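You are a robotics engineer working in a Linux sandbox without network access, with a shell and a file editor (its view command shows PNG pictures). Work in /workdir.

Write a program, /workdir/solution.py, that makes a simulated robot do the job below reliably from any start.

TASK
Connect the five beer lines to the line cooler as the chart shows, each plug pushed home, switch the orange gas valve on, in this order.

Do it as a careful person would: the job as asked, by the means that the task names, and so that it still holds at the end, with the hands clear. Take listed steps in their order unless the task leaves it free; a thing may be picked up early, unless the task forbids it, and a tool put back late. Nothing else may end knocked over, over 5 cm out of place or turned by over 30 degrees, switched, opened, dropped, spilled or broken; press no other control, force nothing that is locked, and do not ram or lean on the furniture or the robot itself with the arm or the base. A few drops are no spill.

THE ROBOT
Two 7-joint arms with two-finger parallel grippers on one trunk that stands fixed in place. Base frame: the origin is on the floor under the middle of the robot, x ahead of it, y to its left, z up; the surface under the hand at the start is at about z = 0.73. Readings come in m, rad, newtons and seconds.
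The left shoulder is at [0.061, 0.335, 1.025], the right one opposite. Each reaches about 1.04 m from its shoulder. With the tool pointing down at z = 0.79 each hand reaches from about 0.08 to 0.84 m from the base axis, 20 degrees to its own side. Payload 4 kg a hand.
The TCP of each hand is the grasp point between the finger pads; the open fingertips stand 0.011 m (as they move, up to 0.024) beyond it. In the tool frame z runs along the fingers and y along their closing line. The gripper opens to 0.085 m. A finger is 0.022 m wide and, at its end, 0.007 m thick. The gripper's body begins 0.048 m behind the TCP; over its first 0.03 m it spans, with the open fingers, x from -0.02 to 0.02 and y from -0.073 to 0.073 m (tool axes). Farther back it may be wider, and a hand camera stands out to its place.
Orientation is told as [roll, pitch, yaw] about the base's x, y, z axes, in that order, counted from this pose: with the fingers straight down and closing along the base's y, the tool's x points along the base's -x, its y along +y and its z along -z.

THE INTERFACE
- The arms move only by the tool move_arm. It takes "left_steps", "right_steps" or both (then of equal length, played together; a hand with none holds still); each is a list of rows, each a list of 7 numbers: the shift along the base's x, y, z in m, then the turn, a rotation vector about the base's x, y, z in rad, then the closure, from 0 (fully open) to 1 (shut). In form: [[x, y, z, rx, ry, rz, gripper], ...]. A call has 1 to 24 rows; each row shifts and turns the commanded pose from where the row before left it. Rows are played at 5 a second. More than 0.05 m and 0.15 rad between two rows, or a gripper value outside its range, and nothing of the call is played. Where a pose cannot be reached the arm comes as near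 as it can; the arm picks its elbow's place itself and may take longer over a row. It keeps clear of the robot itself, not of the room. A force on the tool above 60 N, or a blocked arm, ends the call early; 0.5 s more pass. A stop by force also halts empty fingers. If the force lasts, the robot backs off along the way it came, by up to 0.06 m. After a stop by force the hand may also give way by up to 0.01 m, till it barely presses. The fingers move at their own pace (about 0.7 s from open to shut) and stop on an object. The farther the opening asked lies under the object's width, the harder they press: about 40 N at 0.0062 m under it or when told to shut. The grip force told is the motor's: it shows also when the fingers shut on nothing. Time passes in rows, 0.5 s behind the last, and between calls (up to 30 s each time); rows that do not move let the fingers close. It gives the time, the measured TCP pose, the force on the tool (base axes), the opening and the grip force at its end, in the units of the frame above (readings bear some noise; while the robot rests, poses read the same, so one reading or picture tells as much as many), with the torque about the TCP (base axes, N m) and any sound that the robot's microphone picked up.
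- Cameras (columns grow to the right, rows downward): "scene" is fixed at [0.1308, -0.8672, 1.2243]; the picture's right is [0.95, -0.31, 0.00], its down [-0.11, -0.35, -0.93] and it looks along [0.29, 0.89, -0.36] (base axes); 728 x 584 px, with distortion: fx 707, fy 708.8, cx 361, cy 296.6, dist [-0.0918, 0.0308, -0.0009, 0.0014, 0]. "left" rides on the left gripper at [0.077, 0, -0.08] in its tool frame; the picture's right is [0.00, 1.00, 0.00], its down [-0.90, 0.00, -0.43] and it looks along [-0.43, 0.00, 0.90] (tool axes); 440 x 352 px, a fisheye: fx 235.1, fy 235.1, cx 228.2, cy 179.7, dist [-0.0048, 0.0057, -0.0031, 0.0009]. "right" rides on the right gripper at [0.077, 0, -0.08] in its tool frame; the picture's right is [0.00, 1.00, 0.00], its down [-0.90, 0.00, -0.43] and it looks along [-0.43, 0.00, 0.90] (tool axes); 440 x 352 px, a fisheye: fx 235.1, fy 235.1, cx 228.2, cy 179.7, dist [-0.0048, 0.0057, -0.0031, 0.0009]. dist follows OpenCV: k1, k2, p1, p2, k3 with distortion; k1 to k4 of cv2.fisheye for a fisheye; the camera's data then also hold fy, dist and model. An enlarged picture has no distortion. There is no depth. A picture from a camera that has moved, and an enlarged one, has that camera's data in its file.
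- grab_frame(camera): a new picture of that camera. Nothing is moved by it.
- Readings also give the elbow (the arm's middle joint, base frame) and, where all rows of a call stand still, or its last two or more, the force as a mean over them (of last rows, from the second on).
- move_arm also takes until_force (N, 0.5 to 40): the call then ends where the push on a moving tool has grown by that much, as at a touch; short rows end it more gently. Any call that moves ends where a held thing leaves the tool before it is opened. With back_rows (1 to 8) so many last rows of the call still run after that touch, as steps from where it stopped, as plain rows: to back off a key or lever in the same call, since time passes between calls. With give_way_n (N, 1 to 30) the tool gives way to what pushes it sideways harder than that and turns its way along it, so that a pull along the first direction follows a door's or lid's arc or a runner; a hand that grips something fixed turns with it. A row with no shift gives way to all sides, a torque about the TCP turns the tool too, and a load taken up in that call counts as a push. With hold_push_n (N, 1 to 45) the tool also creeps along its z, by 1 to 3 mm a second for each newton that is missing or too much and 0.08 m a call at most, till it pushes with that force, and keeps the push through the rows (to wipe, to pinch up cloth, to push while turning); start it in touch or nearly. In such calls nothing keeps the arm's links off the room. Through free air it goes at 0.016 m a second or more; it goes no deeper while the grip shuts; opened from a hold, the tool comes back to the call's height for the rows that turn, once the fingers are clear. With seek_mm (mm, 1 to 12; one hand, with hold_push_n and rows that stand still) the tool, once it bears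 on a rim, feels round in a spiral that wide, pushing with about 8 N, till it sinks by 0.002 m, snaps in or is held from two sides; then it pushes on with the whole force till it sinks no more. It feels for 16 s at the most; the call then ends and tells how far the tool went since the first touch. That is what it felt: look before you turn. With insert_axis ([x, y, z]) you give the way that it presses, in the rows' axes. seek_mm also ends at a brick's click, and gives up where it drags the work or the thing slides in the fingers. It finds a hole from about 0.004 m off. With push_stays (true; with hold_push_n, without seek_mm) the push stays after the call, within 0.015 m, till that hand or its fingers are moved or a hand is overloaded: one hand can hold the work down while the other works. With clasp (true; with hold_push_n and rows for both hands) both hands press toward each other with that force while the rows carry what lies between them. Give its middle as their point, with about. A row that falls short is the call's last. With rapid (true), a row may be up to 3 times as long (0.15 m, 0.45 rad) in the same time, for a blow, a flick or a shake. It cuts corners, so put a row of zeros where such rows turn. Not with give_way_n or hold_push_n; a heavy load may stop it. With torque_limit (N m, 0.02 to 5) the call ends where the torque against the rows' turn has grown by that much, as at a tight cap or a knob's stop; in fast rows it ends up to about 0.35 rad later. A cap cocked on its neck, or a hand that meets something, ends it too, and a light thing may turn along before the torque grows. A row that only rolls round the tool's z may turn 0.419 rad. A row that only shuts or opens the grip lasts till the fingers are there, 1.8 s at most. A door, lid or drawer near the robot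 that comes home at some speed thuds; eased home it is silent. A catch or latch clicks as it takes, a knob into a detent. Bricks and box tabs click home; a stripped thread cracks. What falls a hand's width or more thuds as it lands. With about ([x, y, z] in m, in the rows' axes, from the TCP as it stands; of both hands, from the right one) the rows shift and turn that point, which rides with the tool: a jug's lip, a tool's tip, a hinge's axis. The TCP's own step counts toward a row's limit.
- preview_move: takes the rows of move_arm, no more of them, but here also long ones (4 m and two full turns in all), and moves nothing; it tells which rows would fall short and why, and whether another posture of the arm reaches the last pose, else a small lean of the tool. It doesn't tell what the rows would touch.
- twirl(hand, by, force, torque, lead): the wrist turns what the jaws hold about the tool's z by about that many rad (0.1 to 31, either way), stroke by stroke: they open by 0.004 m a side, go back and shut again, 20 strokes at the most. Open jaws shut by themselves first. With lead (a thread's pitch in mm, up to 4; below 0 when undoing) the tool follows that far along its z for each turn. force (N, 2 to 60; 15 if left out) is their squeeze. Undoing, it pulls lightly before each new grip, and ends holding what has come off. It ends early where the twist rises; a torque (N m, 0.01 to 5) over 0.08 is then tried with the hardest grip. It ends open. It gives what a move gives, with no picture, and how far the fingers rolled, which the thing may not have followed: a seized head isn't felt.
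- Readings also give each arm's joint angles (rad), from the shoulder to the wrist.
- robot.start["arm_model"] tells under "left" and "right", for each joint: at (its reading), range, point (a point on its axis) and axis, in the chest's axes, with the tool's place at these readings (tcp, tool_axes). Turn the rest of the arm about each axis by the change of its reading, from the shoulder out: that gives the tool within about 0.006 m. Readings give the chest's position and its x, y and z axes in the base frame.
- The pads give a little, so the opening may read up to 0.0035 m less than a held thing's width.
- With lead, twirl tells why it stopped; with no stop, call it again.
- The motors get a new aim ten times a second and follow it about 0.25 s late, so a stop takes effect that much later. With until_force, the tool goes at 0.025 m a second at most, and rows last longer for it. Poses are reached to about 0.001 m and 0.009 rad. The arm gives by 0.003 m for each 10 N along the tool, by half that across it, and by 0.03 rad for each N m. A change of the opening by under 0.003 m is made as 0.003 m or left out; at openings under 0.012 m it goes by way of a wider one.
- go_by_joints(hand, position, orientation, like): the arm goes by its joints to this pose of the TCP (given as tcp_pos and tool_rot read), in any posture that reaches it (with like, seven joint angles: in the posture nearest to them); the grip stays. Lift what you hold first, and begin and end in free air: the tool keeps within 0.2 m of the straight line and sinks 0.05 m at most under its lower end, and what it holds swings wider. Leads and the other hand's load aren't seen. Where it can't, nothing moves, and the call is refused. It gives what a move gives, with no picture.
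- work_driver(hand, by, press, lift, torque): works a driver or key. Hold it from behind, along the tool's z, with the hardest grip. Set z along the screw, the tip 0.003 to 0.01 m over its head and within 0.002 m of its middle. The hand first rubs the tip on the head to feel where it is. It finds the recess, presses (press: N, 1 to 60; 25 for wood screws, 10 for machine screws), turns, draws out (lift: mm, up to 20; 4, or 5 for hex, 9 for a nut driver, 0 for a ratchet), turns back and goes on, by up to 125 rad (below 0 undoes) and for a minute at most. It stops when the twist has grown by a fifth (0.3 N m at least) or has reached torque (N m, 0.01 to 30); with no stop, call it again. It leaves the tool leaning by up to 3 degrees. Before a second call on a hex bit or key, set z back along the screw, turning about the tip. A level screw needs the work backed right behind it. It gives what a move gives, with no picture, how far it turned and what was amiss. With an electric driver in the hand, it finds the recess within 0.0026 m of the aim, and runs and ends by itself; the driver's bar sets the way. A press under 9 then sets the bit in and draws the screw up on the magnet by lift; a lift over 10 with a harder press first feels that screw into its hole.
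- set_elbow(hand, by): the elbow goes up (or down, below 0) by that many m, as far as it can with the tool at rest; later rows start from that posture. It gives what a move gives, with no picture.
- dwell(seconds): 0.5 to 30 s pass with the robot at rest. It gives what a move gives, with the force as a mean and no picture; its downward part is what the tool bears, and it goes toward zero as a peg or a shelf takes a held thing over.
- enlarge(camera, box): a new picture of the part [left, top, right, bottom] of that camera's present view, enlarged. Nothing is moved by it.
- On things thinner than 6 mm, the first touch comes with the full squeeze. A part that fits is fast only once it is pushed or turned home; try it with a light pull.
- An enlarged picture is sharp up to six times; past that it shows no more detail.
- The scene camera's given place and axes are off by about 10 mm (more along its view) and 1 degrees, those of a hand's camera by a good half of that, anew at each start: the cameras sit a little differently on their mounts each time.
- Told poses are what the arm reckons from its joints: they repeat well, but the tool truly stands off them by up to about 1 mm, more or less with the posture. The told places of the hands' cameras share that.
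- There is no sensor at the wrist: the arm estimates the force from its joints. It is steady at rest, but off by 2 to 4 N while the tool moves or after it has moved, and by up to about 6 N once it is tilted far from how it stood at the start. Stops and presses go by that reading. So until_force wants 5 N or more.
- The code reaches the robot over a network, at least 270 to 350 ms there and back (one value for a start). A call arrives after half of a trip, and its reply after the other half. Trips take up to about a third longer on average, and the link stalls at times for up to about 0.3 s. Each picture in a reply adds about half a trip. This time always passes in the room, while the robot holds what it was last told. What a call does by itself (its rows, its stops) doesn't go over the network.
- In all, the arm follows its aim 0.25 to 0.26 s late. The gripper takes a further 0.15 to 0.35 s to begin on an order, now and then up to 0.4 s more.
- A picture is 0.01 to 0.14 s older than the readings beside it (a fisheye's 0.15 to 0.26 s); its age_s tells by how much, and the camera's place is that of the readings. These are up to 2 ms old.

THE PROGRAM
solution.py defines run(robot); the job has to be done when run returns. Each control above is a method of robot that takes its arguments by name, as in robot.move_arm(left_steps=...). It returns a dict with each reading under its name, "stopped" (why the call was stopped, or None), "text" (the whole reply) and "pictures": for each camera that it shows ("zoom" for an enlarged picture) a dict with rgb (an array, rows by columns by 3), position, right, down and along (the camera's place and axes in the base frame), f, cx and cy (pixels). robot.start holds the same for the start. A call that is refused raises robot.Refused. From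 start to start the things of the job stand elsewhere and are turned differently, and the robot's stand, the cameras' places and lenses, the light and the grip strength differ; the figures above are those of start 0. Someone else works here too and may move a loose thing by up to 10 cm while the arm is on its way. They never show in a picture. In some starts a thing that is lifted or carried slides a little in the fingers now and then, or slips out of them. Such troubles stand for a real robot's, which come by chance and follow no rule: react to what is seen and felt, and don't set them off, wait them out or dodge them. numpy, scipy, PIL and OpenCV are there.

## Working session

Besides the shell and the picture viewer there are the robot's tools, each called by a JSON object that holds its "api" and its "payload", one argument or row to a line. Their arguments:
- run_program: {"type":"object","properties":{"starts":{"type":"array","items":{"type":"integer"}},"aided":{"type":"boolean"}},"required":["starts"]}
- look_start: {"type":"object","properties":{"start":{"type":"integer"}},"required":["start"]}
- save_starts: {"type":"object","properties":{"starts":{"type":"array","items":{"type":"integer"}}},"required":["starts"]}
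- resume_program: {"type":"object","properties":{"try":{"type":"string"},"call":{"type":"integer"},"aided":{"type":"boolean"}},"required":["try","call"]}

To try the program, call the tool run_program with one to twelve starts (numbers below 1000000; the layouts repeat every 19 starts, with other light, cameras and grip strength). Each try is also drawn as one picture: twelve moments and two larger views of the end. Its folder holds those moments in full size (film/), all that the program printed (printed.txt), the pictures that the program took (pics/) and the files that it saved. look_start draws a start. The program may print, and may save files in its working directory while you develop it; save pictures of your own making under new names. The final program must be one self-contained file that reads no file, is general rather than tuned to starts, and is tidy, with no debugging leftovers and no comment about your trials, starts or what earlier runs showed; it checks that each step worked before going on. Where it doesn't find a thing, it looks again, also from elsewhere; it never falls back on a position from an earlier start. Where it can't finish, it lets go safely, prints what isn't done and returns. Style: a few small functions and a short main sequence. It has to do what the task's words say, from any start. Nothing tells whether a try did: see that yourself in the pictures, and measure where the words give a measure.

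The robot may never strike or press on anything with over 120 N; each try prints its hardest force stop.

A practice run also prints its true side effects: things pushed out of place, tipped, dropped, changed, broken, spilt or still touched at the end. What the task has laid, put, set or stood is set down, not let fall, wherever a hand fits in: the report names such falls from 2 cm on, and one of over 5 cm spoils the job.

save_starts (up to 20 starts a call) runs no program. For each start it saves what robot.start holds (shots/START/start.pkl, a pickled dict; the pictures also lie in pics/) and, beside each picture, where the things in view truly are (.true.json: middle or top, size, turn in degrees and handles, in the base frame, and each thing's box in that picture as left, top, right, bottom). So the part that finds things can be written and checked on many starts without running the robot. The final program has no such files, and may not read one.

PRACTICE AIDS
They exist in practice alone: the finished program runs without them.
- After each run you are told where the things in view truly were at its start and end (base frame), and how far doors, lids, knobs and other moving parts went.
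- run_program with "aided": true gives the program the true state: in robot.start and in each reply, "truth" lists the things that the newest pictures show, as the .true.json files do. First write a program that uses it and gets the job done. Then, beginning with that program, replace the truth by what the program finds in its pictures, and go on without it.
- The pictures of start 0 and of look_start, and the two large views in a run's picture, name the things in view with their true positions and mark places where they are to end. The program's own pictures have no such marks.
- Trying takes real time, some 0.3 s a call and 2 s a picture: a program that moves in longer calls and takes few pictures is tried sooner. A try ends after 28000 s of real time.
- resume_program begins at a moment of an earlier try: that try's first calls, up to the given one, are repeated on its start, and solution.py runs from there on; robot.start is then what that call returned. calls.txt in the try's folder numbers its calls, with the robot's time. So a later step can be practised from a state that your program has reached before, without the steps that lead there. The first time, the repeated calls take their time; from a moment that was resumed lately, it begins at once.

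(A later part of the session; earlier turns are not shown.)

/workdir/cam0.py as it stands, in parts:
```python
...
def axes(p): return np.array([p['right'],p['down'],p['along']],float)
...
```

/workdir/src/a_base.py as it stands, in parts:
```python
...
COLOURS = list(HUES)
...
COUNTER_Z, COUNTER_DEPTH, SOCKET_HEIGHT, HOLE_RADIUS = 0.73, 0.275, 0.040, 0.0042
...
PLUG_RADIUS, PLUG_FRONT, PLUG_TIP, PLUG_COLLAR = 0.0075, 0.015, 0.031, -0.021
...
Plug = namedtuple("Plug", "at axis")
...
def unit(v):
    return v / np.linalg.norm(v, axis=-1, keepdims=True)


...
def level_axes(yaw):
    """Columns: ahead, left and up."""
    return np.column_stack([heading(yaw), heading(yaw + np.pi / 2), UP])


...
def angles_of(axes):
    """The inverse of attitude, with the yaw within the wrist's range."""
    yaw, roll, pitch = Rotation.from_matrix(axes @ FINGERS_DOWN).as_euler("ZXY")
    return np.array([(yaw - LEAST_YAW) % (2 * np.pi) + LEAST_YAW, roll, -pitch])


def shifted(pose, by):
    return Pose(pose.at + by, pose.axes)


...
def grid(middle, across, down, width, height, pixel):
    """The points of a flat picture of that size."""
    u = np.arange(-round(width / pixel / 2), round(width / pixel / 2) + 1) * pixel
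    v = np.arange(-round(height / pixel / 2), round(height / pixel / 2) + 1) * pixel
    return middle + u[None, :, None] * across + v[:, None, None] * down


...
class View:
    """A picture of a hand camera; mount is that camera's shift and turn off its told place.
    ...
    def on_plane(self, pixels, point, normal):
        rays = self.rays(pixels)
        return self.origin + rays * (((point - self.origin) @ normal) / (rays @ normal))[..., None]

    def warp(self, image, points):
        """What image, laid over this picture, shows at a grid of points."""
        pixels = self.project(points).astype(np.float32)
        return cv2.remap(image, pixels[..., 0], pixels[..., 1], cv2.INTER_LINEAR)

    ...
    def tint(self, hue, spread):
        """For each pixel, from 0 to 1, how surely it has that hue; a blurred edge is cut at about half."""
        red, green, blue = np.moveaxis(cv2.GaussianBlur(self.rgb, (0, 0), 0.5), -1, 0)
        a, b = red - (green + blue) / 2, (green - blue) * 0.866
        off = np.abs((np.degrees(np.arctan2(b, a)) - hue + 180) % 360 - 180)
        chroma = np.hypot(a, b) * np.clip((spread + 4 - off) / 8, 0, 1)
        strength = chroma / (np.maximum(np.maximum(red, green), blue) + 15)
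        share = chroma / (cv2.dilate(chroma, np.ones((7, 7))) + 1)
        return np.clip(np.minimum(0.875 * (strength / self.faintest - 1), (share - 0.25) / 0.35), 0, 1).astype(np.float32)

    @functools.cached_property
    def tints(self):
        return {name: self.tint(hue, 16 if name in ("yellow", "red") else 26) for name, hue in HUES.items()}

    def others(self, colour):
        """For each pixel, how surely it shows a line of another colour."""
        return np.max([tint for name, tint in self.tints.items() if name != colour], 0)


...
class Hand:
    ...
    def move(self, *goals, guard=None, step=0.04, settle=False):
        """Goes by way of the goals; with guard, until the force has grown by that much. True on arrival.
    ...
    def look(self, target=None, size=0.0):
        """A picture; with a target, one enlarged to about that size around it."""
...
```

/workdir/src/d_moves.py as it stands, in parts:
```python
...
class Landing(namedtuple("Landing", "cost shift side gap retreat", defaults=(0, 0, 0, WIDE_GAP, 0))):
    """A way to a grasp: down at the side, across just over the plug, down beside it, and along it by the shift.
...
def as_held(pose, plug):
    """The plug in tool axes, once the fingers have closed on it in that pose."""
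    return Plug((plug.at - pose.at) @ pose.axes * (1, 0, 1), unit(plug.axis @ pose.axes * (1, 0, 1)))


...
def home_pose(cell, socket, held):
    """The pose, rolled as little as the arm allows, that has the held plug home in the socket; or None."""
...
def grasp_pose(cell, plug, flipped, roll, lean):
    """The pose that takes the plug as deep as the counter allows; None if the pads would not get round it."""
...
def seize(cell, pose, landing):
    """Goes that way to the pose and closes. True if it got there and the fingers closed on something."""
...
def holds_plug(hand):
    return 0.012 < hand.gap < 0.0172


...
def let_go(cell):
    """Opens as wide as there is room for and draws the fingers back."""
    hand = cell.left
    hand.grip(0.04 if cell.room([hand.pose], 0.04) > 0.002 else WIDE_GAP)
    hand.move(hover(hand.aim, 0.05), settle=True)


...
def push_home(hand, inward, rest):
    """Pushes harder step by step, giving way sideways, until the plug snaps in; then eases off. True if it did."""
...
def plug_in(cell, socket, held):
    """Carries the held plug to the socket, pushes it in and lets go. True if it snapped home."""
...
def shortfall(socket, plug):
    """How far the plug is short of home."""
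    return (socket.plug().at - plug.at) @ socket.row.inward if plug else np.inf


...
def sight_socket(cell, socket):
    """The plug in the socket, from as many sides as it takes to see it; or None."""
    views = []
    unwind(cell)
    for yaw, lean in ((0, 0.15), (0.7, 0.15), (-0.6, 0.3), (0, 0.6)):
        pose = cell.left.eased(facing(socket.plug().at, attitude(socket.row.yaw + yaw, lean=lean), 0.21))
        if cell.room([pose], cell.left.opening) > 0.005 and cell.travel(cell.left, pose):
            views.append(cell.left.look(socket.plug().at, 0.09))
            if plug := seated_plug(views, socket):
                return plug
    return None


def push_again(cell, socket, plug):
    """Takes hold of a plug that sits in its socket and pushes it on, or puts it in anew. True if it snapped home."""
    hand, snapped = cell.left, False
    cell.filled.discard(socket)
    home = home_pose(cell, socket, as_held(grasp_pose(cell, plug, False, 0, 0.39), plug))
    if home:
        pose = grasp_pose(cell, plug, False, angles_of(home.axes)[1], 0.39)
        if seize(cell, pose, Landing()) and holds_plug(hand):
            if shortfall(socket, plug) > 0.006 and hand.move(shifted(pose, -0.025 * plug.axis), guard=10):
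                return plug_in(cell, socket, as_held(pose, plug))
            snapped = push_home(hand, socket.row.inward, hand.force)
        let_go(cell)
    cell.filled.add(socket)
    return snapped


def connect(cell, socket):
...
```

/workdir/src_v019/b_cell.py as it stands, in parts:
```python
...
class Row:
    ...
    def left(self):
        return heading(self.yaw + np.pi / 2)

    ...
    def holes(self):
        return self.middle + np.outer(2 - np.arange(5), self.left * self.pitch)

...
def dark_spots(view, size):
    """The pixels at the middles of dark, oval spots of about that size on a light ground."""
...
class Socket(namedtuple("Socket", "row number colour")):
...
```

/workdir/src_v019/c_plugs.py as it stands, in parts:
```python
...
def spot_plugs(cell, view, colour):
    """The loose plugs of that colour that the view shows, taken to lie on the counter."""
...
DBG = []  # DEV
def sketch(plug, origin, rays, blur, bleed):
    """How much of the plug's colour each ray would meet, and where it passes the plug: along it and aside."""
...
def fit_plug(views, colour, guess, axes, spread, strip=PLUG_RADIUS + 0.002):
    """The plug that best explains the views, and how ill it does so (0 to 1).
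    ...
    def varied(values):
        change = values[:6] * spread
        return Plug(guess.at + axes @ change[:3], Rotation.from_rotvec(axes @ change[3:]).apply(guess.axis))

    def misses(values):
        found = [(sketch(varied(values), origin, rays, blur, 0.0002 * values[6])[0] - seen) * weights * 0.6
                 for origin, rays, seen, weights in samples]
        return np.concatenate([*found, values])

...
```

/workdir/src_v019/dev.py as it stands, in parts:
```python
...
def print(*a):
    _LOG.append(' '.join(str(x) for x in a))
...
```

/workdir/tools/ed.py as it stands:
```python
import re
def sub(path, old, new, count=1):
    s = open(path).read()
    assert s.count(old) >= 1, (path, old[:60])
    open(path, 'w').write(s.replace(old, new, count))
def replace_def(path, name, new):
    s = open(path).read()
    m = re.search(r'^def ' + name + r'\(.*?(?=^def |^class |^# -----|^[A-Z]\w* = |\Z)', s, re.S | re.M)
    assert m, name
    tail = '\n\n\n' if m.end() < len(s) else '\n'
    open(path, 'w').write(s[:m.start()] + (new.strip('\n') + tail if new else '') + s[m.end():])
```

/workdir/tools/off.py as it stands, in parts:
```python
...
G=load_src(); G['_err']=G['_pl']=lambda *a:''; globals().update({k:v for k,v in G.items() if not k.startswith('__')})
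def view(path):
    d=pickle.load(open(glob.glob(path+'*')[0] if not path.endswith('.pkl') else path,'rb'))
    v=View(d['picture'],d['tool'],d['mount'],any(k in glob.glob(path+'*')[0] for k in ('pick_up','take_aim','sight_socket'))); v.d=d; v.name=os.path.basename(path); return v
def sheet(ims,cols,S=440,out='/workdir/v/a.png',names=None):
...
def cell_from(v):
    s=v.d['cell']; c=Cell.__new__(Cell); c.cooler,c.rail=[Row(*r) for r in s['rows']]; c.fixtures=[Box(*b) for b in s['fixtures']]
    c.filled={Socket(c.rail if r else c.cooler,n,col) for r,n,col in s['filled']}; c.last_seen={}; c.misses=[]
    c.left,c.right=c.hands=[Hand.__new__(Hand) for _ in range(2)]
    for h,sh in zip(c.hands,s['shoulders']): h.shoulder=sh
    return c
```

View /workdir/v/b.png

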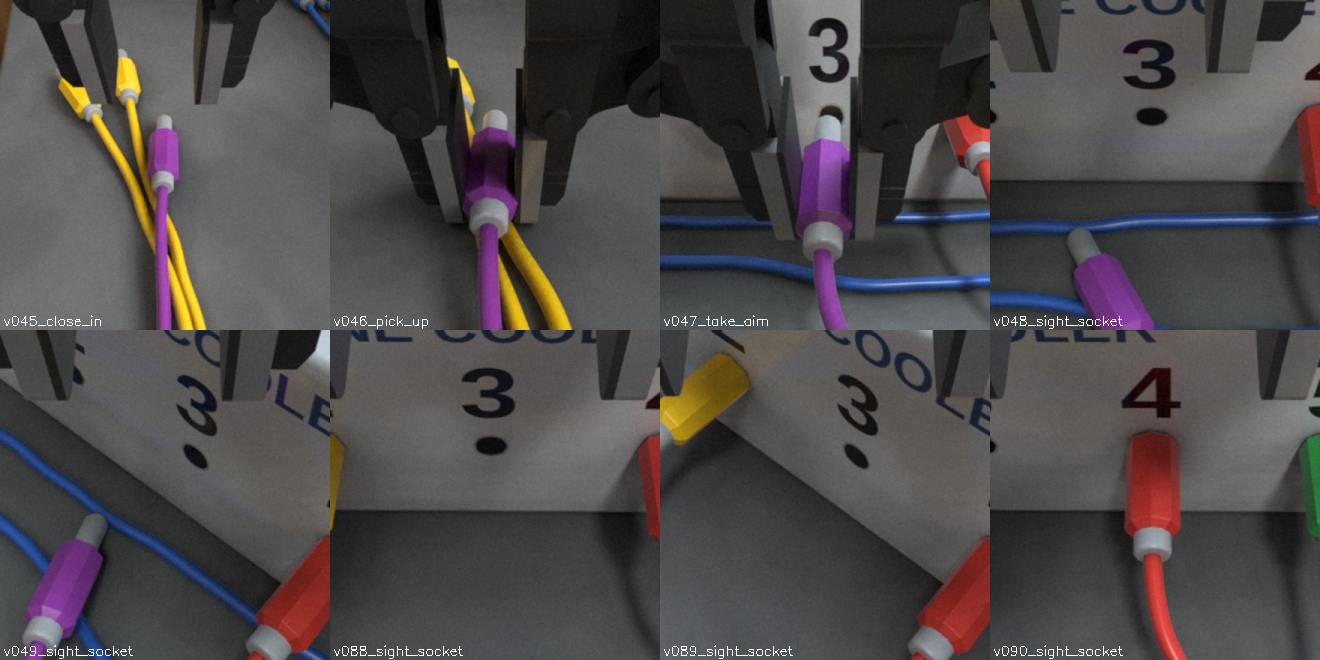

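View /workdir/v/a.png

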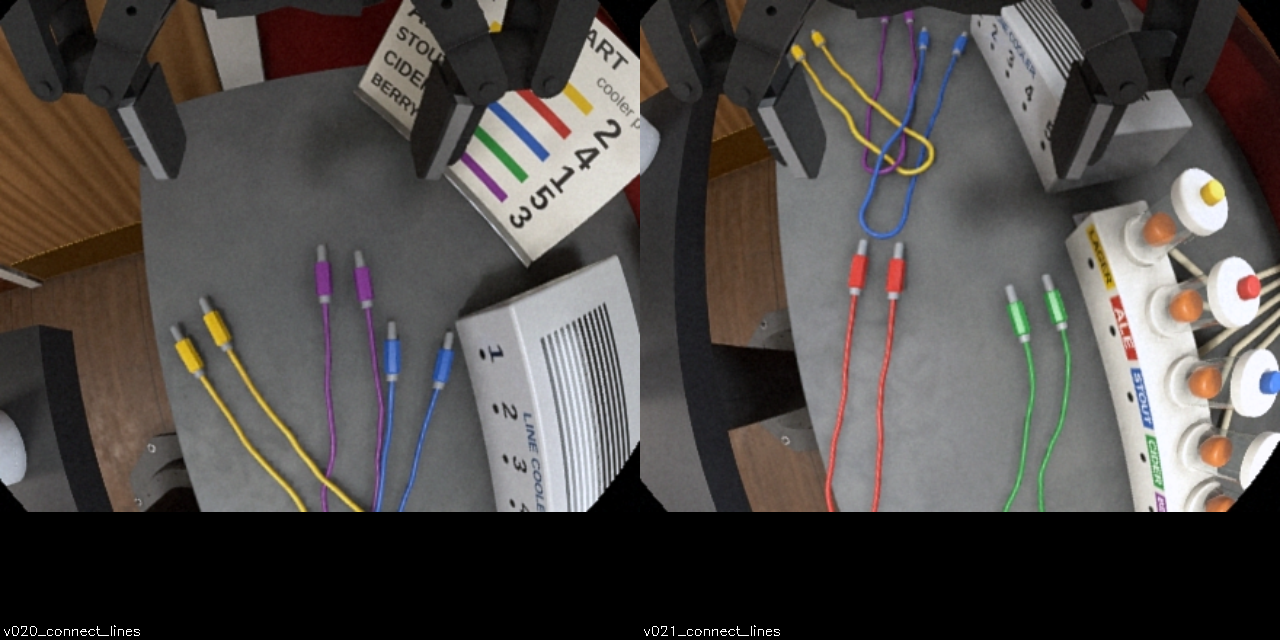

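```bash
cd /workdir; cat > /tmp/t7.py <<'EOF'
import sys; sys.path.insert(0,'/workdir/tools')
from off import *
for run,ns in (('019_start16',(20,21)),('019_start13',(19,20,21,22))):
  for n in ns:
    v=view(f'/workdir/runs/{run}/v{n:03d}'); c=cell_from(v)
    f=glob.glob(f'/workdir/runs/{run}/v{n:03d}*')[0]
    if 'connect_lines' not in f: continue
    for col in COLOURS:
        DBG.clear(); p=spot_plugs(c,v,col); print(run,n,col,len(p),[(d[1].at.round(3).tolist(),round(d[2],2),round(d[3],2)) for d in DBG])
v=view('/workdir/runs/019_start6/v089'); v2=View(v.picture,v.tool_axes,v.d['mount'])
w=view('/workdir/runs/019_start16/v021')
sheet([v.rgb,255*v.tints['purple'],255*v2.tints['purple'],255*w.tints['red']],4,330)
EOF
python3 /tmp/t7.py; sed -n 43,52p runs/019_start16/log.txt | cut -c1-200
```

```text
019_start16 20 yellow 2 [([0.335, 0.403, 0.737], np.float64(1.3), np.float64(0.04)), ([0.366, 0.422, 0.737], np.float64(1.3), np.float64(0.04))]
019_start16 20 red 0 []
019_start16 20 blue 2 [([0.508, 0.361, 0.737], np.float64(1.3), np.float64(0.04)), ([0.552, 0.338, 0.737], np.float64(1.3), np.float64(0.04)), ([0.485, 0.297, 0.737], np.float64(0.88), np.float64(0.28))]
019_start16 20 green 0 []
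019_start16 20 purple 2 [([0.468, 0.443, 0.737], np.float64(1.29), np.float64(0.04)), ([0.501, 0.429, 0.737], np.float64(1.29), np.float64(0.04)), ([0.49, 0.312, 0.737], np.float64(0.89), np.float64(0.26))]
019_start16 21 yellow 0 []
019_start16 21 red 2 [([0.413, 0.06, 0.737], np.float64(1.3), np.float64(0.04)), ([0.38, 0.072, 0.737], np.float64(1.3), np.float64(0.04))]
019_start16 21 blue 0 []
019_start16 21 green 2 [([0.509, -0.004, 0.737], np.float64(1.21), np.float64(0.08)), ([0.545, -0.004, 0.737], np.float64(1.17), np.float64(0.09))]
019_start16 21 purple 0 [([0.487, 0.301, 0.737], np.float64(0.87), np.float64(0.19))]
019_start13 19 yellow 2 [([0.292, 0.313, 0.737], np.float64(1.29), np.float64(0.05)), ([0.33, 0.307, 0.737], np.float64(1.29), np.float64(0.05))]
019_start13 19 red 0 []
019_start13 19 blue 2 [([0.526, 0.421, 0.737], np.float64(1.3), np.float64(0.04)), ([0.491, 0.414, 0.737], np.float64(1.3), np.float64(0.04))]
019_start13 19 green 0 []
019_start13 19 purple 2 [([0.355, 0.399, 0.737], np.float64(1.29), np.float64(0.04)), ([0.318, 0.397, 0.737], np.float64(1.27), np.float64(0.04))]
019_start13 20 yellow 0 []
019_start13 20 red 2 [([0.366, 0.027, 0.737], np.float64(1.3), np.float64(0.04)), ([0.338, 0.004, 0.737], np.float64(1.3), np.float64(0.04))]
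019_start13 20 blue 0 []
019_start13 20 green 0 [([0.48, -0.095, 0.737], np.float64(0.96), np.float64(0.29)), ([0.481, -0.05, 0.737], np.float64(0.88), np.float64(0.33))]
019_start13 20 purple 0 []
  PIC v019_read_chart call 39
   m40 73.0 look_down l n15 [0.4521 0.4509 0.9388] [ 1.31  0.   -0.15] e [ 0.6 -0.2 -0.4] F [ 0.2 -0.5  0.5] 0.0852 sw 0.64   
  PIC v020_connect_lines call 41
   m42 79.2 look_down l n14 [0.4544 0.0506 0.9388] [ 1.31 -0.   -0.15] e [ 0.5 -0.5 -0.4] F [-0.7  0.1 -0.4] 0.0852 sw 0.58   
  PIC v021_connect_lines call 43
=== SOCKET green [0.5762 0.14   0.7698]
   m44 84.2 look_down l n7 [0.5437 0.058  0.9389] [ 1.31 -0.   -0.15] e [ 0.1 -0.1  0.1] F [-1.7  0.  -0.1] 0.024 sw 0.66   
  PIC v022_find_plug call 45
  find_plug -> [ 0.5079 -0.0037  0.7369] yaw 91 rise 0.0 err [-1.2  0.3 -0.1] tilt 90
   m46 88.7 close_in l n10 [ 0.5086 -0.0396  0.8262] [1.59 0.   0.35] e [ 0.1 -0.3 -0.2] F [0.4 0.7 0.6] 0.024 sw 0.5 [ 0.6  1.1 -0.5  0.9  0.7  1.6  0.5]  
```

View /workdir/v/a.png

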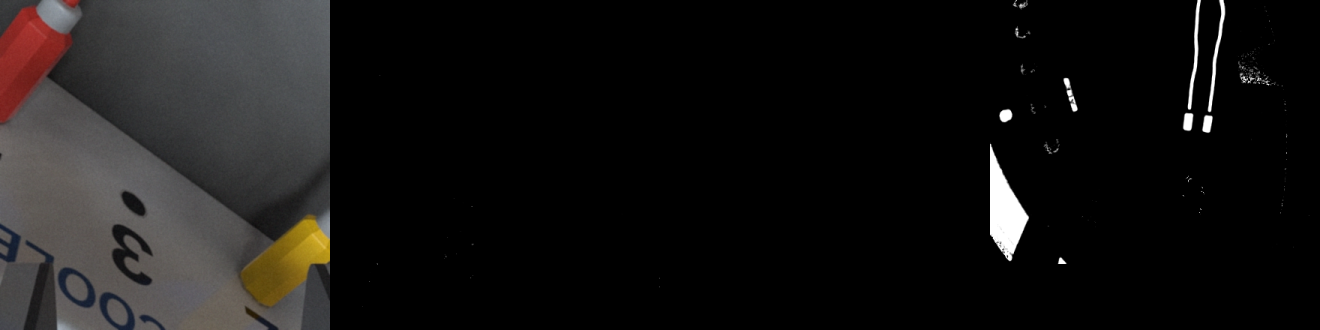

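```bash
cd /workdir; cat > /tmp/t7.py <<'EOF'
import sys; sys.path.insert(0,'/workdir/tools')
from off import *
w=view('/workdir/runs/019_start13/v020')
sheet([w.rgb[::-1,::-1],255*w.tints['green'][::-1,::-1]],2,640)
EOF
python3 /tmp/t7.py
```

```text
(no output)
```

View /workdir/v/a.png

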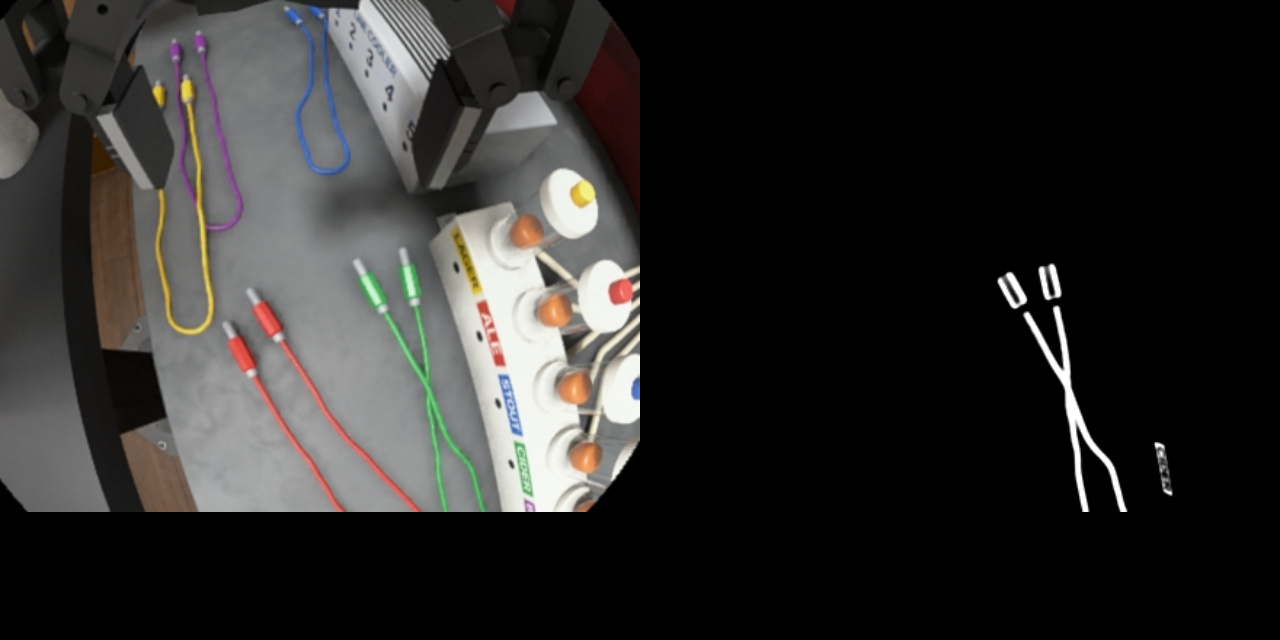

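```bash
cd /workdir; cat > /tmp/t7.py <<'EOF'
import sys; sys.path.insert(0,'/workdir/tools')
from off import *
w=view('/workdir/runs/019_start13/v020')
a=w.picture['rgb'][::-1,::-1]; t=w.tints['green'][::-1,::-1]
y=int(285*440/640); x=int(410*440/640)
for k in range(3): print(a[y,x-10:x+10,k])
print(t[y,x-10:x+10].round(1))
y=int(292*440/640); x=int(373*440/640)
for k in range(3): print(a[y,x-10:x+10,k])
print(t[y,x-10:x+10].round(1))
EOF
python3 /tmp/t7.py; cat tools/detect.py; cat tools/held.py
```

```text
[110 108 106 101  93  86  72  74 119 188 202 204 188 135  79  70  77  70  81  90]
[115 113 110 110 118 138 151 159 191 241 245 246 240 207 168 161 146 108  96  96]
[118 117 114 109 103  99  90  92 136 204 218 219 204 152  98  90  92  81  89  97]
[0.  0.  0.  0.  0.1 1.  1.  1.  1.  0.3 0.  0.  0.3 0.9 1.  1.  1.  0.5 0.  0. ]
[114 112 103  90  77  72 100 161 192 201 197 182 146  95  73  72  79  88 100 106]
[119 119 121 131 143 154 180 225 243 245 243 239 220 186 172 165 150 132 121 115]
[123 120 112 102  93  91 120 178 207 216 212 200 165 116  93  91  95 100 110 115]
[0.  0.  0.  0.7 1.  1.  1.  0.6 0.2 0.1 0.1 0.4 0.9 1.  1.  1.  1.  0.5 0.  0. ]
import sys,time; sys.path.insert(0,'/workdir/tools'); sys.path.insert(0,'/workdir')
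from off import *
import off
from t7 import fake_cell
def cell_of(d):
    for f in sorted(glob.glob(d+'/v*valve*.pkl')+glob.glob(d+'/v*handle*.pkl')):
        T=view(f).d['truth']
        if T and any('valve' in x['name'] for x in T): return fake_cell(T)
if __name__=='__main__':
  good=[];bad=[]
  for r in sys.argv[2:]:
    d='/workdir/runs/'+r; c=cell_of(d)
    for f in sorted(glob.glob(d+'/v*'+sys.argv[1]+'*.pkl')):
        v=view(f); T=v.d['truth']; out=[]
        for col in COLOURS:
            DBG.clear(); ps=spot_plugs(c,v,col)
            tr=[np.array(x['centre']) for x in T if x['name']==col+' plug' and x['centre'][2]<0.755]
            hit=set()
            for _,p,sc,m in DBG:
                e=[np.linalg.norm((p.at+.005*p.axis-x)[:2]) for x in tr] or [1]; k=int(np.argmin(e)); q=sc-2*m
                if e[k]<.008:
                    hit.add(k); good.append(q)
                    if q<0.8 or e[k]>.003: out.append(f'{col} weak {sc:.2f} {m:.2f} e{1000*e[k]:.1f}')
                else:
                    bad.append(q)
                    if q>0.6: out.append(f'{col} FALSE {sc:.2f} {m:.2f} {p.at[:2]} e{1000*e[k]:.0f}')
            for k,x in enumerate(tr):
                px=v.project(x)
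                if k not in hit and 30<px[0]<410 and 20<px[1]<v.rgb.shape[0]-20 and (v.rays(px)@v.tool_axes)[0]<-0.08 and np.abs(x-v.origin)[:2].max()<.3: out.append(f'{col} MISS {px.round()}')
        if out: print(r,v.name,out)
  print('good',len(good),np.percentile(good,[0,2,5,25,50]),'bad',len(bad),np.percentile(bad or [0],[50,90,100]))
import sys,time; sys.path.insert(0,'/workdir/tools')
from off import *
import off,re
off.G['print']=lambda *a:None
def tint(self,hue,spread,lo,span):
    red, green, blue = np.moveaxis(cv2.GaussianBlur(self.rgb, (0, 0), 0.5), -1, 0)
    a, b = red - (green + blue) / 2, (green - blue) * 0.866
    o = np.abs((np.degrees(np.arctan2(b, a)) - hue + 180) % 360 - 180)
    chroma = np.hypot(a, b) * np.clip((spread + 4 - o) / 8, 0, 1)
    strength = chroma / (np.maximum(np.maximum(red, green), blue) + 15)
    share = chroma / (cv2.dilate(chroma, np.ones((7, 7))) + 1)
    return np.clip(np.minimum((strength - lo) / span, (share - 0.25) / 0.35), 0, 1).astype(np.float32)
VAR=[(0.14,0.16),(0.09,0.1),(0.06,0.08)]
def one(f):
    v=view(f); pose=Pose(*v.d['pose'])
    ts=[x for x in v.d['truth'] if x['name'].endswith(' plug')]
    t=min(ts,key=lambda x:np.linalg.norm(pose.at+.02*pose.axes[:,2]-x['centre']))
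    col=t['name'].split()[0]
    ax=pose.axes[:,0]*(1,1,0); ax=unit(ax)@pose.axes*(1,0,1); ax=ax*np.sign(ax[2])
    held=Plug(np.array([0.0015*np.sign(ax[0]),0,0.0214]),unit(ax)); plug=in_hand(pose,held)
    axes = np.column_stack([plug.axis, pose.axes[:, 1], np.cross(plug.axis, pose.axes[:, 1])])
    out=[]
    for lo,span in VAR:
        v.tints[col]=tint(v,HUES[col],16 if col in ('yellow','red') else 26,lo,span)
        fits = [fit_plug([v], col, Plug(plug.at + slip * plug.axis, plug.axis), axes,(0.003, 0.001, 0.0014, 0, 0.05, 0), 0.005) for slip in (0, 0.008, -0.008)]
        seen, misfit = min(fits, key=lambda fit: fit[1] + 2 * np.linalg.norm(fit[0].at - plug.at))
        out.append([*1000*(seen.at+.005*seen.axis-t['centre'])@axes,misfit,np.degrees(np.arcsin(seen.axis[2]))])
    return f,col,1000*(plug.at+.005*plug.axis-t['centre'])@axes,np.array(out)
if __name__=='__main__':
    from multiprocessing import Pool
    fs=[f for r in sys.argv[1:] for f in sorted(glob.glob(f'/workdir/runs/{r}/v*_take_aim.pkl')+glob.glob(f'/workdir/runs/{r}/v*_pick_up.pkl'))]
    R=Pool(2).map(one,fs)
    for f,col,g,o in R: print(f[18:-4],col[:3],'g',np.round(g).astype(int),' | '.join(f'{a[0]:+.1f} {a[1]:+.1f} {a[2]:+.1f} m{a[3]:.2f} r{a[4]:+.0f}' for a in o))
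    A=np.array([r[3] for r in R]); print(np.median(np.abs(A),0)); print(np.percentile(np.abs(A),90,0))
```

```bash
cd /workdir; cat > /tmp/e2.py <<'EOF'
import sys; sys.path.insert(0,'/workdir/tools')
from ed import *
A='/workdir/src/a_base.py'; C='/workdir/src/c_plugs.py'
sub(A,'''        """For each pixel, from 0 to 1, how surely it has that hue; a blurred edge is cut at about half."""
''','''        """For each pixel, from 0 to 1, how surely it has that hue.

        A blurred edge is cut at about half, and a streak of glare between coloured parts counts as coloured.
        """
''')
sub(A,'''        strength = chroma / (np.maximum(np.maximum(red, green), blue) + 15)
''','''        brightness = np.maximum(np.maximum(red, green), blue)
        strength = chroma / (brightness + 15)
''')
sub(A,'''        return np.clip(np.minimum(0.875 * (strength / self.faintest - 1), (share - 0.25) / 0.35), 0, 1).astype(np.float32)
''','''        sure = np.clip(np.minimum(0.875 * (strength / self.faintest - 1), (share - 0.25) / 0.35), 0, 1).astype(np.float32)
        enclosed = cv2.morphologyEx(sure, cv2.MORPH_CLOSE, np.ones((int(0.05 * self.focal[0]) | 1,) * 2))
        return np.maximum(sure, enclosed * (brightness > 215) * np.clip(chroma / 12 - 1, 0, 1)).astype(np.float32)
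''')
sub(C,'''        found = [(sketch(varied(values), origin, rays, blur, 0.0002 * values[6])[0] - seen) * weights * 0.6
''','''        bleed = 0.001 * np.tanh(values[6] / 5)
        found = [(sketch(varied(values), origin, rays, blur, bleed)[0] - seen) * weights * 0.6
''')
EOF
python3 /tmp/e2.py
cat > tools/t_home.py <<'EOF'
import sys,time; sys.path.insert(0,'/workdir/tools')
from off import *
import off,re
off.G['print']=lambda *a:None
def one(a):
    f,col,hole=a
    v=view(f); c=cell_from(v); out=[]
    tgt=v.origin+v.axes[:,2]*0.21
    row,n=min(((r,n) for r in (c.cooler,c.rail) for n in range(5)),key=lambda x:np.linalg.norm(np.cross(x[0].holes[x[1]]-0.015*x[0].inward-v.origin,v.axes[:,2])))
    s=Socket(row,n,col)
    tr=[np.array(x['centre']) for x in v.d['truth'] if x['name']==col+' plug']
    e=min([np.linalg.norm(x-(s.plug().at+0.005*row.inward)) for x in tr] or [1])
    for faint in (True,False):
        w=View(v.picture,v.tool_axes,v.d['mount'],faint)
        plug,m=fit_plug([w],col,s.plug(),level_axes(row.yaw),(0.004,0.001,0.0002,0,0.01,0.01),0.005)
        out+=[1000*shortfall(s,plug),m]
    spots=dark_spots(v,2*HOLE_RADIUS*v.focal[0]/np.linalg.norm(s.hole-v.origin))
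    d=np.linalg.norm(v.on_plane(spots,s.hole,row.inward)-s.hole,axis=1).min() if len(spots) else 1
    return f,col,1000*e,out,1000*d
if __name__=='__main__':
    from multiprocessing import Pool
    jobs=[]
    for r in sys.argv[1:]:
      for d in sorted(glob.glob('/workdir/runs/'+r)):
        L=open(d+'/log.txt').read().split('\n'); k=0
        for a,b in zip(L,L[1:]):
            if (m:=re.match(r'  PIC (v\d+_sight_socket)',a)) and (h:=re.match(r'HOME (\w+)',b)) and k<18: jobs.append((f'{d}/{m[1]}.pkl',h[1],None)); k+=1
    R=Pool(2).map(one,jobs)
    for f,col,e,o,d in R:
        if e>2.5 or max(o[1],o[3])>0.14 or max(abs(o[0]),abs(o[2]))>1.2 or d<5: print(f[14:-17],col[:3],f'true off {e:.1f} faint {o[0]:+.1f} {o[1]:.2f} normal {o[2]:+.1f} {o[3]:.2f} hole {d:.1f}')
    A=np.array([r[3] for r in R if r[2]<2.5]); print(len(A),np.percentile(np.abs(A),[50,90,99],axis=0))
EOF
time python3 tools/t_home.py '018_*' '019_*' '017_*'; nproc
```

```text
018_start1/v067 blu true off 2.3 faint -1.7 0.08 normal -1.7 0.07 hole 1000.0
018_start1/v068 yel true off 2.2 faint -1.6 0.15 normal -1.5 0.08 hole 1000.0
018_start1/v070 red true off 1.9 faint -0.6 0.12 normal -0.5 0.08 hole 1.9
018_start1/v072 yel true off 2.0 faint -1.2 0.14 normal -1.1 0.12 hole 1000.0
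018_start10/v085 yel true off 0.3 faint -0.4 0.19 normal -0.3 0.09 hole 46.1
018_start10/v086 yel true off 0.3 faint -0.0 0.18 normal +0.1 0.03 hole 1000.0
018_start10/v090 gre true off 0.3 faint +0.1 0.05 normal +0.1 0.05 hole 1.5
018_start10/v091 yel true off 0.4 faint -1.7 0.19 normal -1.1 0.17 hole 1000.0
018_start10/v092 yel true off 0.4 faint -1.3 0.17 normal -1.1 0.15 hole 1000.0
018_start10/v093 yel true off 0.4 faint -2.6 0.08 normal -2.2 0.04 hole 1000.0
018_start10/v095 blu true off 0.4 faint -0.1 0.13 normal -0.2 0.12 hole 1.2
018_start11/v087 yel true off 0.4 faint -0.3 0.18 normal -0.3 0.10 hole 47.6
018_start11/v088 yel true off 0.4 faint +0.1 0.19 normal +0.1 0.04 hole 71.9
018_start11/v091 red true off 0.4 faint -0.1 0.15 normal -0.0 0.08 hole 42.8
018_start11/v093 yel true off 0.7 faint -0.5 0.14 normal -0.4 0.11 hole 1000.0
018_start4/v067 yel true off 0.7 faint -0.9 0.17 normal -0.8 0.08 hole 48.6
018_start4/v068 yel true off 0.7 faint -0.3 0.15 normal -0.3 0.03 hole 91.9
018_start4/v069 pur true off 0.6 faint -0.6 0.06 normal -0.6 0.06 hole 3.3
018_start4/v072 yel true off 0.9 faint -1.4 0.16 normal -1.1 0.12 hole 1000.0
018_start6/v088 blu true off 0.5 faint -0.5 0.08 normal -0.5 0.08 hole 2.4
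018_start6/v091 red true off 0.3 faint +0.2 0.16 normal +0.2 0.08 hole 54.6
018_start6/v092 gre true off 0.3 faint +0.1 0.06 normal +0.2 0.06 hole 0.6
018_start6/v093 yel true off 0.6 faint -1.1 0.17 normal -0.9 0.15 hole 1000.0
018_start6/v094 yel true off 0.6 faint -1.1 0.16 normal -1.1 0.12 hole 1000.0
018_start6/v095 red true off 0.6 faint -0.6 0.14 normal -0.6 0.11 hole 1000.0
018_start7/v080 red true off 0.4 faint -0.4 0.12 normal -0.3 0.08 hole 1.7
018_start7/v082 yel true off 0.3 faint -0.1 0.14 normal +0.1 0.13 hole 43.3
018_start8/v097 blu true off 1.2 faint -0.8 0.08 normal -0.7 0.07 hole 3.1
018_start8/v100 red true off 1.0 faint -0.5 0.15 normal -0.4 0.08 hole 48.0
018_start8/v101 gre true off 1.0 faint -0.5 0.05 normal -0.4 0.06 hole 2.1
018_start8/v103 red true off 0.2 faint +0.1 0.11 normal +0.1 0.10 hole 0.4
018_start8/v105 gre true off 0.6 faint -0.2 0.11 normal -0.2 0.10 hole 1.8
019_start14/v069 yel true off 0.5 faint -0.9 0.17 normal -0.8 0.10 hole 47.0
019_start14/v070 yel true off 0.5 faint -0.1 0.22 normal -0.1 0.06 hole 1000.0
019_start14/v073 red true off 0.5 faint -0.1 0.16 normal -0.1 0.08 hole 2.3
019_start18/v088 yel true off 1.1 faint -0.6 0.19 normal -0.4 0.10 hole 46.1
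019_start18/v089 yel true off 1.1 faint +0.2 0.18 normal +0.2 0.04 hole 1000.0
019_start18/v094 yel true off 1.1 faint -1.1 0.17 normal -0.9 0.14 hole 1000.0
019_start18/v097 gre true off 1.0 faint -0.1 0.10 normal -0.1 0.10 hole 2.7
019_start6/v048 pur true off 45.1 faint -2.1 0.67 normal -2.0 0.66 hole 0.7
019_start6/v049 pur true off 45.1 faint +0.5 0.14 normal +1.6 0.20 hole 0.8
019_start6/v086 blu true off 0.9 faint -0.8 0.08 normal -0.8 0.08 hole 3.3
019_start6/v088 pur true off 100.4 faint -0.1 0.60 normal +0.4 0.59 hole 0.9
019_start6/v089 pur true off 100.4 faint -2.1 0.24 normal -2.1 0.25 hole 0.8
019_start6/v090 red true off 0.8 faint -0.5 0.14 normal -0.4 0.08 hole 1.2
019_start6/v092 yel true off 1.0 faint -0.7 0.15 normal -0.6 0.14 hole 1000.0
019_start6/v097 pur true off 100.4 faint -0.0 0.60 normal +0.3 0.59 hole 1.0
019_start6/v098 pur true off 100.4 faint -2.6 0.22 normal -0.2 0.55 hole 0.8
019_start6/v099 pur true off 100.4 faint +0.1 0.59 normal +0.4 0.59 hole 0.8
019_start6/v100 pur true off 100.4 faint -2.5 0.22 normal +0.3 0.55 hole 0.8
019_start6/v101 pur true off 100.4 faint -0.3 0.60 normal -0.3 0.58 hole 0.9
017_start18/v085 yel true off 1.4 faint -0.7 0.18 normal -0.5 0.10 hole 45.9
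017_start18/v089 yel true off 1.5 faint -1.1 0.17 normal -0.8 0.14 hole 1000.0
017_start2/v087 yel true off 0.1 faint +0.3 0.15 normal +0.4 0.09 hole 46.9
017_start2/v089 red true off 0.8 faint -0.7 0.17 normal -0.6 0.08 hole 56.1
017_start2/v090 gre true off 0.8 faint -0.3 0.05 normal -0.3 0.05 hole 2.8
017_start2/v091 yel true off 0.8 faint -0.8 0.14 normal -0.8 0.14 hole 43.7
017_start3/v081 yel true off 1.0 faint -1.1 0.15 normal -1.1 0.10 hole 47.4
017_start3/v083 red true off 0.9 faint -0.5 0.15 normal -0.4 0.08 hole 47.5
141 [[0.393  0.1061 0.3705 0.093 ]
 [1.076  0.1655 0.9334 0.1186]
 [1.7013 0.1938 1.6449 0.1486]]
2
real	1m7.913s
user	2m13.443s
sys	0m1.146s
```

```bash
cd /workdir; cat > /tmp/e3.py <<'EOF'
import sys; sys.path.insert(0,'/workdir/tools')
from ed import *
A='/workdir/src/a_base.py'; C='/workdir/src/c_plugs.py'; D='/workdir/src/d_moves.py'
replace_def(C,'fit_plug','''
def sample(view, image, plug, blur, strip):
    """The rays that pass within strip of the plug's axis, the colour along each, and how far each counts.

    The image's layers are the plug's colour and that of other lines, which may cover it.
    """
    across = unit(np.cross(plug.axis, plug.at - view.origin))
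    points = grid(plug.at, across, unit(np.cross(plug.at - view.origin, across)), 0.028, 0.07, 0.0005)
    own, other = np.moveaxis(view.warp(image, points), -1, 0)
    clear = 1 - cv2.dilate(other, np.ones((5, 5)))
    seen, share = (cv2.GaussianBlur(layer, (0, 0), blur / 0.002).ravel() for layer in (own * clear, clear))
    rays = unit(points.reshape(-1, 3) - view.origin)
    _, along, aside = sketch(plug, view.origin, rays, blur, 0)
    near = (aside < strip) & (along > PLUG_COLLAR - 0.004) & (along < PLUG_TIP + 0.003)
    return rays[near], (seen / (share + 1e-3))[near], clear.ravel()[near]


def fit_plug(views, colour, guess, axes, spread, strip=PLUG_RADIUS + 0.002):
    """The plug that best explains the views, and how ill it does so (0 to 1).

    It may differ from the guess by about spread: three shifts along the columns of axes, then three turns about them.
    Only what lies within strip of its axis counts.
    """
    def varied(values):
        change = values[:6] * spread
        return Plug(guess.at + axes @ change[:3], Rotation.from_rotvec(axes @ change[3:]).apply(guess.axis))

    def sampled(values):
        return [sample(view, image, varied(values), blur, strip) for view, image in zip(views, images)]

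    def misses(values, samples):
        bleed = 0.001 * np.tanh(values[6] / 5)
        return np.concatenate([(sketch(varied(values), view.origin, rays, blur, bleed)[0] - seen) * weights
                               for view, (rays, seen, weights) in zip(views, samples)])

    images, values = [np.dstack([view.tints[colour], view.others(colour)]) for view in views], np.zeros(7)
    for blur in (0.005, 0.0025, 0.0012):
        values = optimize.least_squares(lambda values, samples: np.r_[0.6 * misses(values, samples), values], values,
                                        args=(sampled(values),), max_nfev=25).x
    samples = sampled(values)
    weights = np.concatenate([weights for _, _, weights in samples])
    return varied(values), np.abs(misses(values, samples)).sum() / weights.sum() if weights.mean() > 0.3 else 1.0
''')
sub(D,'views.append(cell.left.look(socket.plug().at, 0.09))','views.append(cell.left.look(socket.plug().at, 0.1))')
EOF
python3 /tmp/e3.py; sed -i "s/('pick_up','take_aim','sight_socket')/('pick_up','take_aim')/" tools/off.py;  python3 tools/t_home.py '019_*' | tail -22; python3 tools/detect.py find_plug 018_start9 019_start13 018_start7 019_start16 2>&1 | cut -c1-220 | tail -30
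```

```text
019_start14/v069 yel true off 0.5 faint -0.9 0.17 normal -0.8 0.10 hole 47.0
019_start14/v070 yel true off 0.5 faint -0.1 0.21 normal -0.1 0.06 hole 1000.0
019_start14/v073 red true off 0.5 faint -0.1 0.16 normal -0.1 0.08 hole 2.3
019_start18/v088 yel true off 1.1 faint -0.6 0.19 normal -0.4 0.10 hole 46.1
019_start18/v089 yel true off 1.1 faint +0.2 0.18 normal +0.2 0.04 hole 1000.0
019_start18/v094 yel true off 1.1 faint -1.1 0.16 normal -0.9 0.14 hole 1000.0
019_start18/v097 gre true off 1.0 faint -0.1 0.10 normal -0.1 0.10 hole 2.7
019_start6/v048 pur true off 45.1 faint -2.1 0.68 normal -2.0 0.66 hole 0.7
019_start6/v049 pur true off 45.1 faint +0.5 0.72 normal +1.6 0.64 hole 0.8
019_start6/v086 blu true off 0.9 faint -0.8 0.08 normal -0.8 0.08 hole 3.3
019_start6/v088 pur true off 100.4 faint -0.1 0.60 normal +0.4 0.58 hole 0.9
019_start6/v089 pur true off 100.4 faint -2.1 0.58 normal -2.1 0.57 hole 0.8
019_start6/v090 red true off 0.8 faint -0.5 0.14 normal -0.4 0.08 hole 1.2
019_start6/v092 yel true off 1.0 faint -0.7 0.15 normal -0.6 0.14 hole 1000.0
019_start6/v097 pur true off 100.4 faint -0.0 0.59 normal +0.3 0.58 hole 1.0
019_start6/v098 pur true off 100.4 faint -2.6 0.57 normal -0.2 0.56 hole 0.8
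019_start6/v099 pur true off 100.4 faint +0.1 0.58 normal +0.4 0.58 hole 0.8
019_start6/v100 pur true off 100.4 faint -2.5 0.58 normal +0.3 0.56 hole 0.8
019_start6/v101 pur true off 100.4 faint -0.3 0.60 normal -0.3 0.58 hole 0.9
33 [[0.3079 0.1062 0.2955 0.0974]
 [0.8734 0.1674 0.8294 0.1126]
 [1.0802 0.2035 1.0152 0.137 ]]
Still running in the background as job /tmp/bash_jobs.1000/ec38340c59f6 (pid 6760).
```

```bash
cd /workdir; cat > /tmp/e4.py <<'EOF'
import sys; sys.path.insert(0,'/workdir/tools')
from ed import *
D='/workdir/src/d_moves.py'
replace_def(D,'push_again','''
def push_again(cell, socket, plug):
    """Takes hold of a plug that sits in its socket and pushes it on, or puts it in anew. True if it snapped home."""
    hand, snapped = cell.left, False
    cell.filled.discard(socket)
    home = home_pose(cell, socket, as_held(grasp_pose(cell, plug, False, 0, 0.39), plug))
    if home:
        pose = grasp_pose(cell, plug, False, angles_of(home.axes)[1], 0.39)
        if seize(cell, pose, Landing()) and holds_plug(hand):
            if shortfall(socket, plug) > 0.006 and hand.move(shifted(pose, -0.025 * plug.axis), guard=10):
                return plug_in(cell, socket, as_held(pose, plug))
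            snapped = push_home(hand, socket.row.inward, hand.force)
        let_go(cell)
    cell.filled.add(socket)
    return snapped
''')
EOF
echo skip; cat /tmp/bash_jobs.1000/ec38340c59f6/stdout | tail -30
```

```text
skip
019_start14/v069 yel true off 0.5 faint -0.9 0.17 normal -0.8 0.10 hole 47.0
019_start14/v070 yel true off 0.5 faint -0.1 0.21 normal -0.1 0.06 hole 1000.0
019_start14/v073 red true off 0.5 faint -0.1 0.16 normal -0.1 0.08 hole 2.3
019_start18/v088 yel true off 1.1 faint -0.6 0.19 normal -0.4 0.10 hole 46.1
019_start18/v089 yel true off 1.1 faint +0.2 0.18 normal +0.2 0.04 hole 1000.0
019_start18/v094 yel true off 1.1 faint -1.1 0.16 normal -0.9 0.14 hole 1000.0
019_start18/v097 gre true off 1.0 faint -0.1 0.10 normal -0.1 0.10 hole 2.7
019_start6/v048 pur true off 45.1 faint -2.1 0.68 normal -2.0 0.66 hole 0.7
019_start6/v049 pur true off 45.1 faint +0.5 0.72 normal +1.6 0.64 hole 0.8
019_start6/v086 blu true off 0.9 faint -0.8 0.08 normal -0.8 0.08 hole 3.3
019_start6/v088 pur true off 100.4 faint -0.1 0.60 normal +0.4 0.58 hole 0.9
019_start6/v089 pur true off 100.4 faint -2.1 0.58 normal -2.1 0.57 hole 0.8
019_start6/v090 red true off 0.8 faint -0.5 0.14 normal -0.4 0.08 hole 1.2
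019_start6/v092 yel true off 1.0 faint -0.7 0.15 normal -0.6 0.14 hole 1000.0
019_start6/v097 pur true off 100.4 faint -0.0 0.59 normal +0.3 0.58 hole 1.0
019_start6/v098 pur true off 100.4 faint -2.6 0.57 normal -0.2 0.56 hole 0.8
019_start6/v099 pur true off 100.4 faint +0.1 0.58 normal +0.4 0.58 hole 0.8
019_start6/v100 pur true off 100.4 faint -2.5 0.58 normal +0.3 0.56 hole 0.8
019_start6/v101 pur true off 100.4 faint -0.3 0.60 normal -0.3 0.58 hole 0.9
33 [[0.3079 0.1062 0.2955 0.0974]
 [0.8734 0.1674 0.8294 0.1126]
 [1.0802 0.2035 1.0152 0.137 ]]
```

```bash
tail -n +23 /tmp/bash_jobs.1000/ec38340c59f6/stdout; cat /tmp/bash_jobs.1000/ec38340c59f6/stderr | tail; cd /workdir; cat > /tmp/t7.py <<'EOF'
import sys,time; sys.path.insert(0,'/workdir/tools')
from off import *
v=view(f'/workdir/runs/019_start13/v020'); c=cell_from(v)
t=time.time()
for col in COLOURS:
    DBG.clear(); p=spot_plugs(c,v,col); print(col,len(p),[(d[1].at.round(3).tolist(),round(d[2],2),round(d[3],2)) for d in DBG])
print(time.time()-t)
EOF
python3 /tmp/t7.py
```

```text
019_start16 v256_find_plug.pkl ['blue FALSE 0.95 0.14 [0.7167 0.5915] e300', 'green FALSE 1.00 0.15 [0.6713 0.577 ] e1000', 'green FALSE 0.99 0.19 [0.716 0.483] e1000', 'purple FALSE 0.97 0.18 [0.6357 0.5651] e188']
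019_start16 v257_find_plug.pkl ['blue weak 1.19 0.13 e3.0']
019_start16 v258_find_plug.pkl ['blue MISS [330. 277.]']
019_start16 v259_find_plug.pkl ['green FALSE 1.22 0.08 [0.5758 0.1351] e1000']
019_start16 v260_find_plug.pkl ['green FALSE 1.23 0.08 [0.5752 0.1343] e1000']
019_start16 v261_find_plug.pkl ['green FALSE 1.23 0.08 [0.575 0.16 ] e1000']
019_start16 v262_find_plug.pkl ['green FALSE 1.20 0.08 [0.5741 0.1594] e1000']
019_start16 v263_find_plug.pkl ['green FALSE 1.25 0.08 [0.5638 0.1467] e1000', 'purple FALSE 0.89 0.13 [0.4854 0.2958] e135']
019_start16 v264_find_plug.pkl ['blue weak 1.26 0.08 e3.4', 'green FALSE 1.22 0.09 [0.5635 0.1462] e1000', 'green FALSE 1.02 0.11 [ 0.5652 -0.1896] e1000', 'green FALSE 0.92 0.11 [ 0.565  -0.1897] e1000']
019_start16 v265_find_plug.pkl ['green FALSE 1.08 0.14 [ 0.575  -0.1549] e1000']
019_start16 v266_find_plug.pkl ['green FALSE 1.08 0.15 [ 0.5746 -0.1555] e1000']
019_start16 v267_find_plug.pkl ['green FALSE 1.00 0.16 [0.6999 0.5165] e1000', 'green FALSE 1.00 0.19 [0.6558 0.6106] e1000', 'purple FALSE 0.99 0.18 [0.6693 0.4923] e178']
019_start16 v268_find_plug.pkl ['blue FALSE 0.97 0.18 [0.7299 0.5583] e276', 'green FALSE 1.14 0.08 [0.565 0.115] e1000', 'green FALSE 0.99 0.15 [0.6995 0.5151] e1000', 'green FALSE 0.99 0.19 [0.6555 0.6093] e1000', 'pur
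019_start16 v270_find_plug.pkl ['green FALSE 1.07 0.09 [0.577  0.1088] e1000', 'green FALSE 1.03 0.15 [0.7162 0.507 ] e1000', 'green FALSE 0.88 0.09 [0.5769 0.1088] e1000']
019_start16 v271_find_plug.pkl ['purple FALSE 0.98 0.18 [0.6588 0.5174] e178']
019_start16 v272_find_plug.pkl ['green FALSE 0.97 0.16 [0.7023 0.5122] e1000']
019_start16 v273_find_plug.pkl ['blue weak 1.10 0.16 e3.6']
019_start16 v274_find_plug.pkl ['blue MISS [331. 278.]']
019_start16 v277_find_plug.pkl ['green FALSE 1.22 0.08 [0.5746 0.1601] e1000']
019_start16 v278_find_plug.pkl ['green FALSE 1.20 0.08 [0.5741 0.1594] e1000']
019_start16 v279_find_plug.pkl ['green FALSE 1.24 0.08 [0.5639 0.1468] e1000', 'purple FALSE 0.88 0.14 [0.4841 0.2923] e139']
019_start16 v280_find_plug.pkl ['blue weak 1.26 0.08 e3.2', 'green FALSE 1.23 0.08 [0.5636 0.1463] e1000', 'green FALSE 1.01 0.11 [ 0.5653 -0.1901] e1000', 'green FALSE 0.89 0.11 [ 0.5652 -0.1902] e1000']
019_start16 v281_find_plug.pkl ['green FALSE 1.10 0.14 [ 0.5756 -0.1549] e1000']
019_start16 v282_find_plug.pkl ['green FALSE 1.06 0.16 [ 0.575  -0.1556] e1000']
019_start16 v283_find_plug.pkl ['green FALSE 1.00 0.15 [0.6997 0.5158] e1000', 'green FALSE 1.00 0.19 [0.6555 0.6104] e1000', 'purple FALSE 0.99 0.18 [0.669  0.4919] e177']
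019_start16 v284_find_plug.pkl ['yellow weak 1.29 0.06 e3.3', 'green FALSE 1.15 0.08 [0.5649 0.1145] e1000', 'green FALSE 0.99 0.16 [0.6992 0.5158] e1000', 'purple FALSE 0.97 0.18 [0.6686 0.4913] e177']
019_start16 v286_find_plug.pkl ['green FALSE 1.08 0.09 [0.5768 0.1089] e1000', 'green FALSE 1.03 0.15 [0.7162 0.5062] e1000', 'green FALSE 0.89 0.09 [0.5768 0.1088] e1000']
019_start16 v287_find_plug.pkl ['purple FALSE 0.99 0.18 [0.6586 0.5174] e177']
019_start16 v288_find_plug.pkl ['green FALSE 0.97 0.16 [0.7015 0.5136] e1000']
good 1112 [0.398  0.6038 0.8089 1.1268 1.2012] bad 1909 [0.5799 0.9494 1.1671]
yellow 0 []
red 2 [([0.366, 0.027, 0.737], np.float64(1.3), np.float64(0.04)), ([0.338, 0.004, 0.737], np.float64(1.29), np.float64(0.04))]
blue 0 []
green 2 [([0.46, 0.026, 0.737], np.float64(1.29), np.float64(0.06)), ([0.495, 0.023, 0.737], np.float64(1.28), np.float64(0.06)), ([0.48, -0.095, 0.737], np.float64(0.96), np.float64(0.29)), ([0.481, -0.05, 0.737], np.float64(0.88), np.float64(0.33))]
purple 0 []
1.4969134330749512
```

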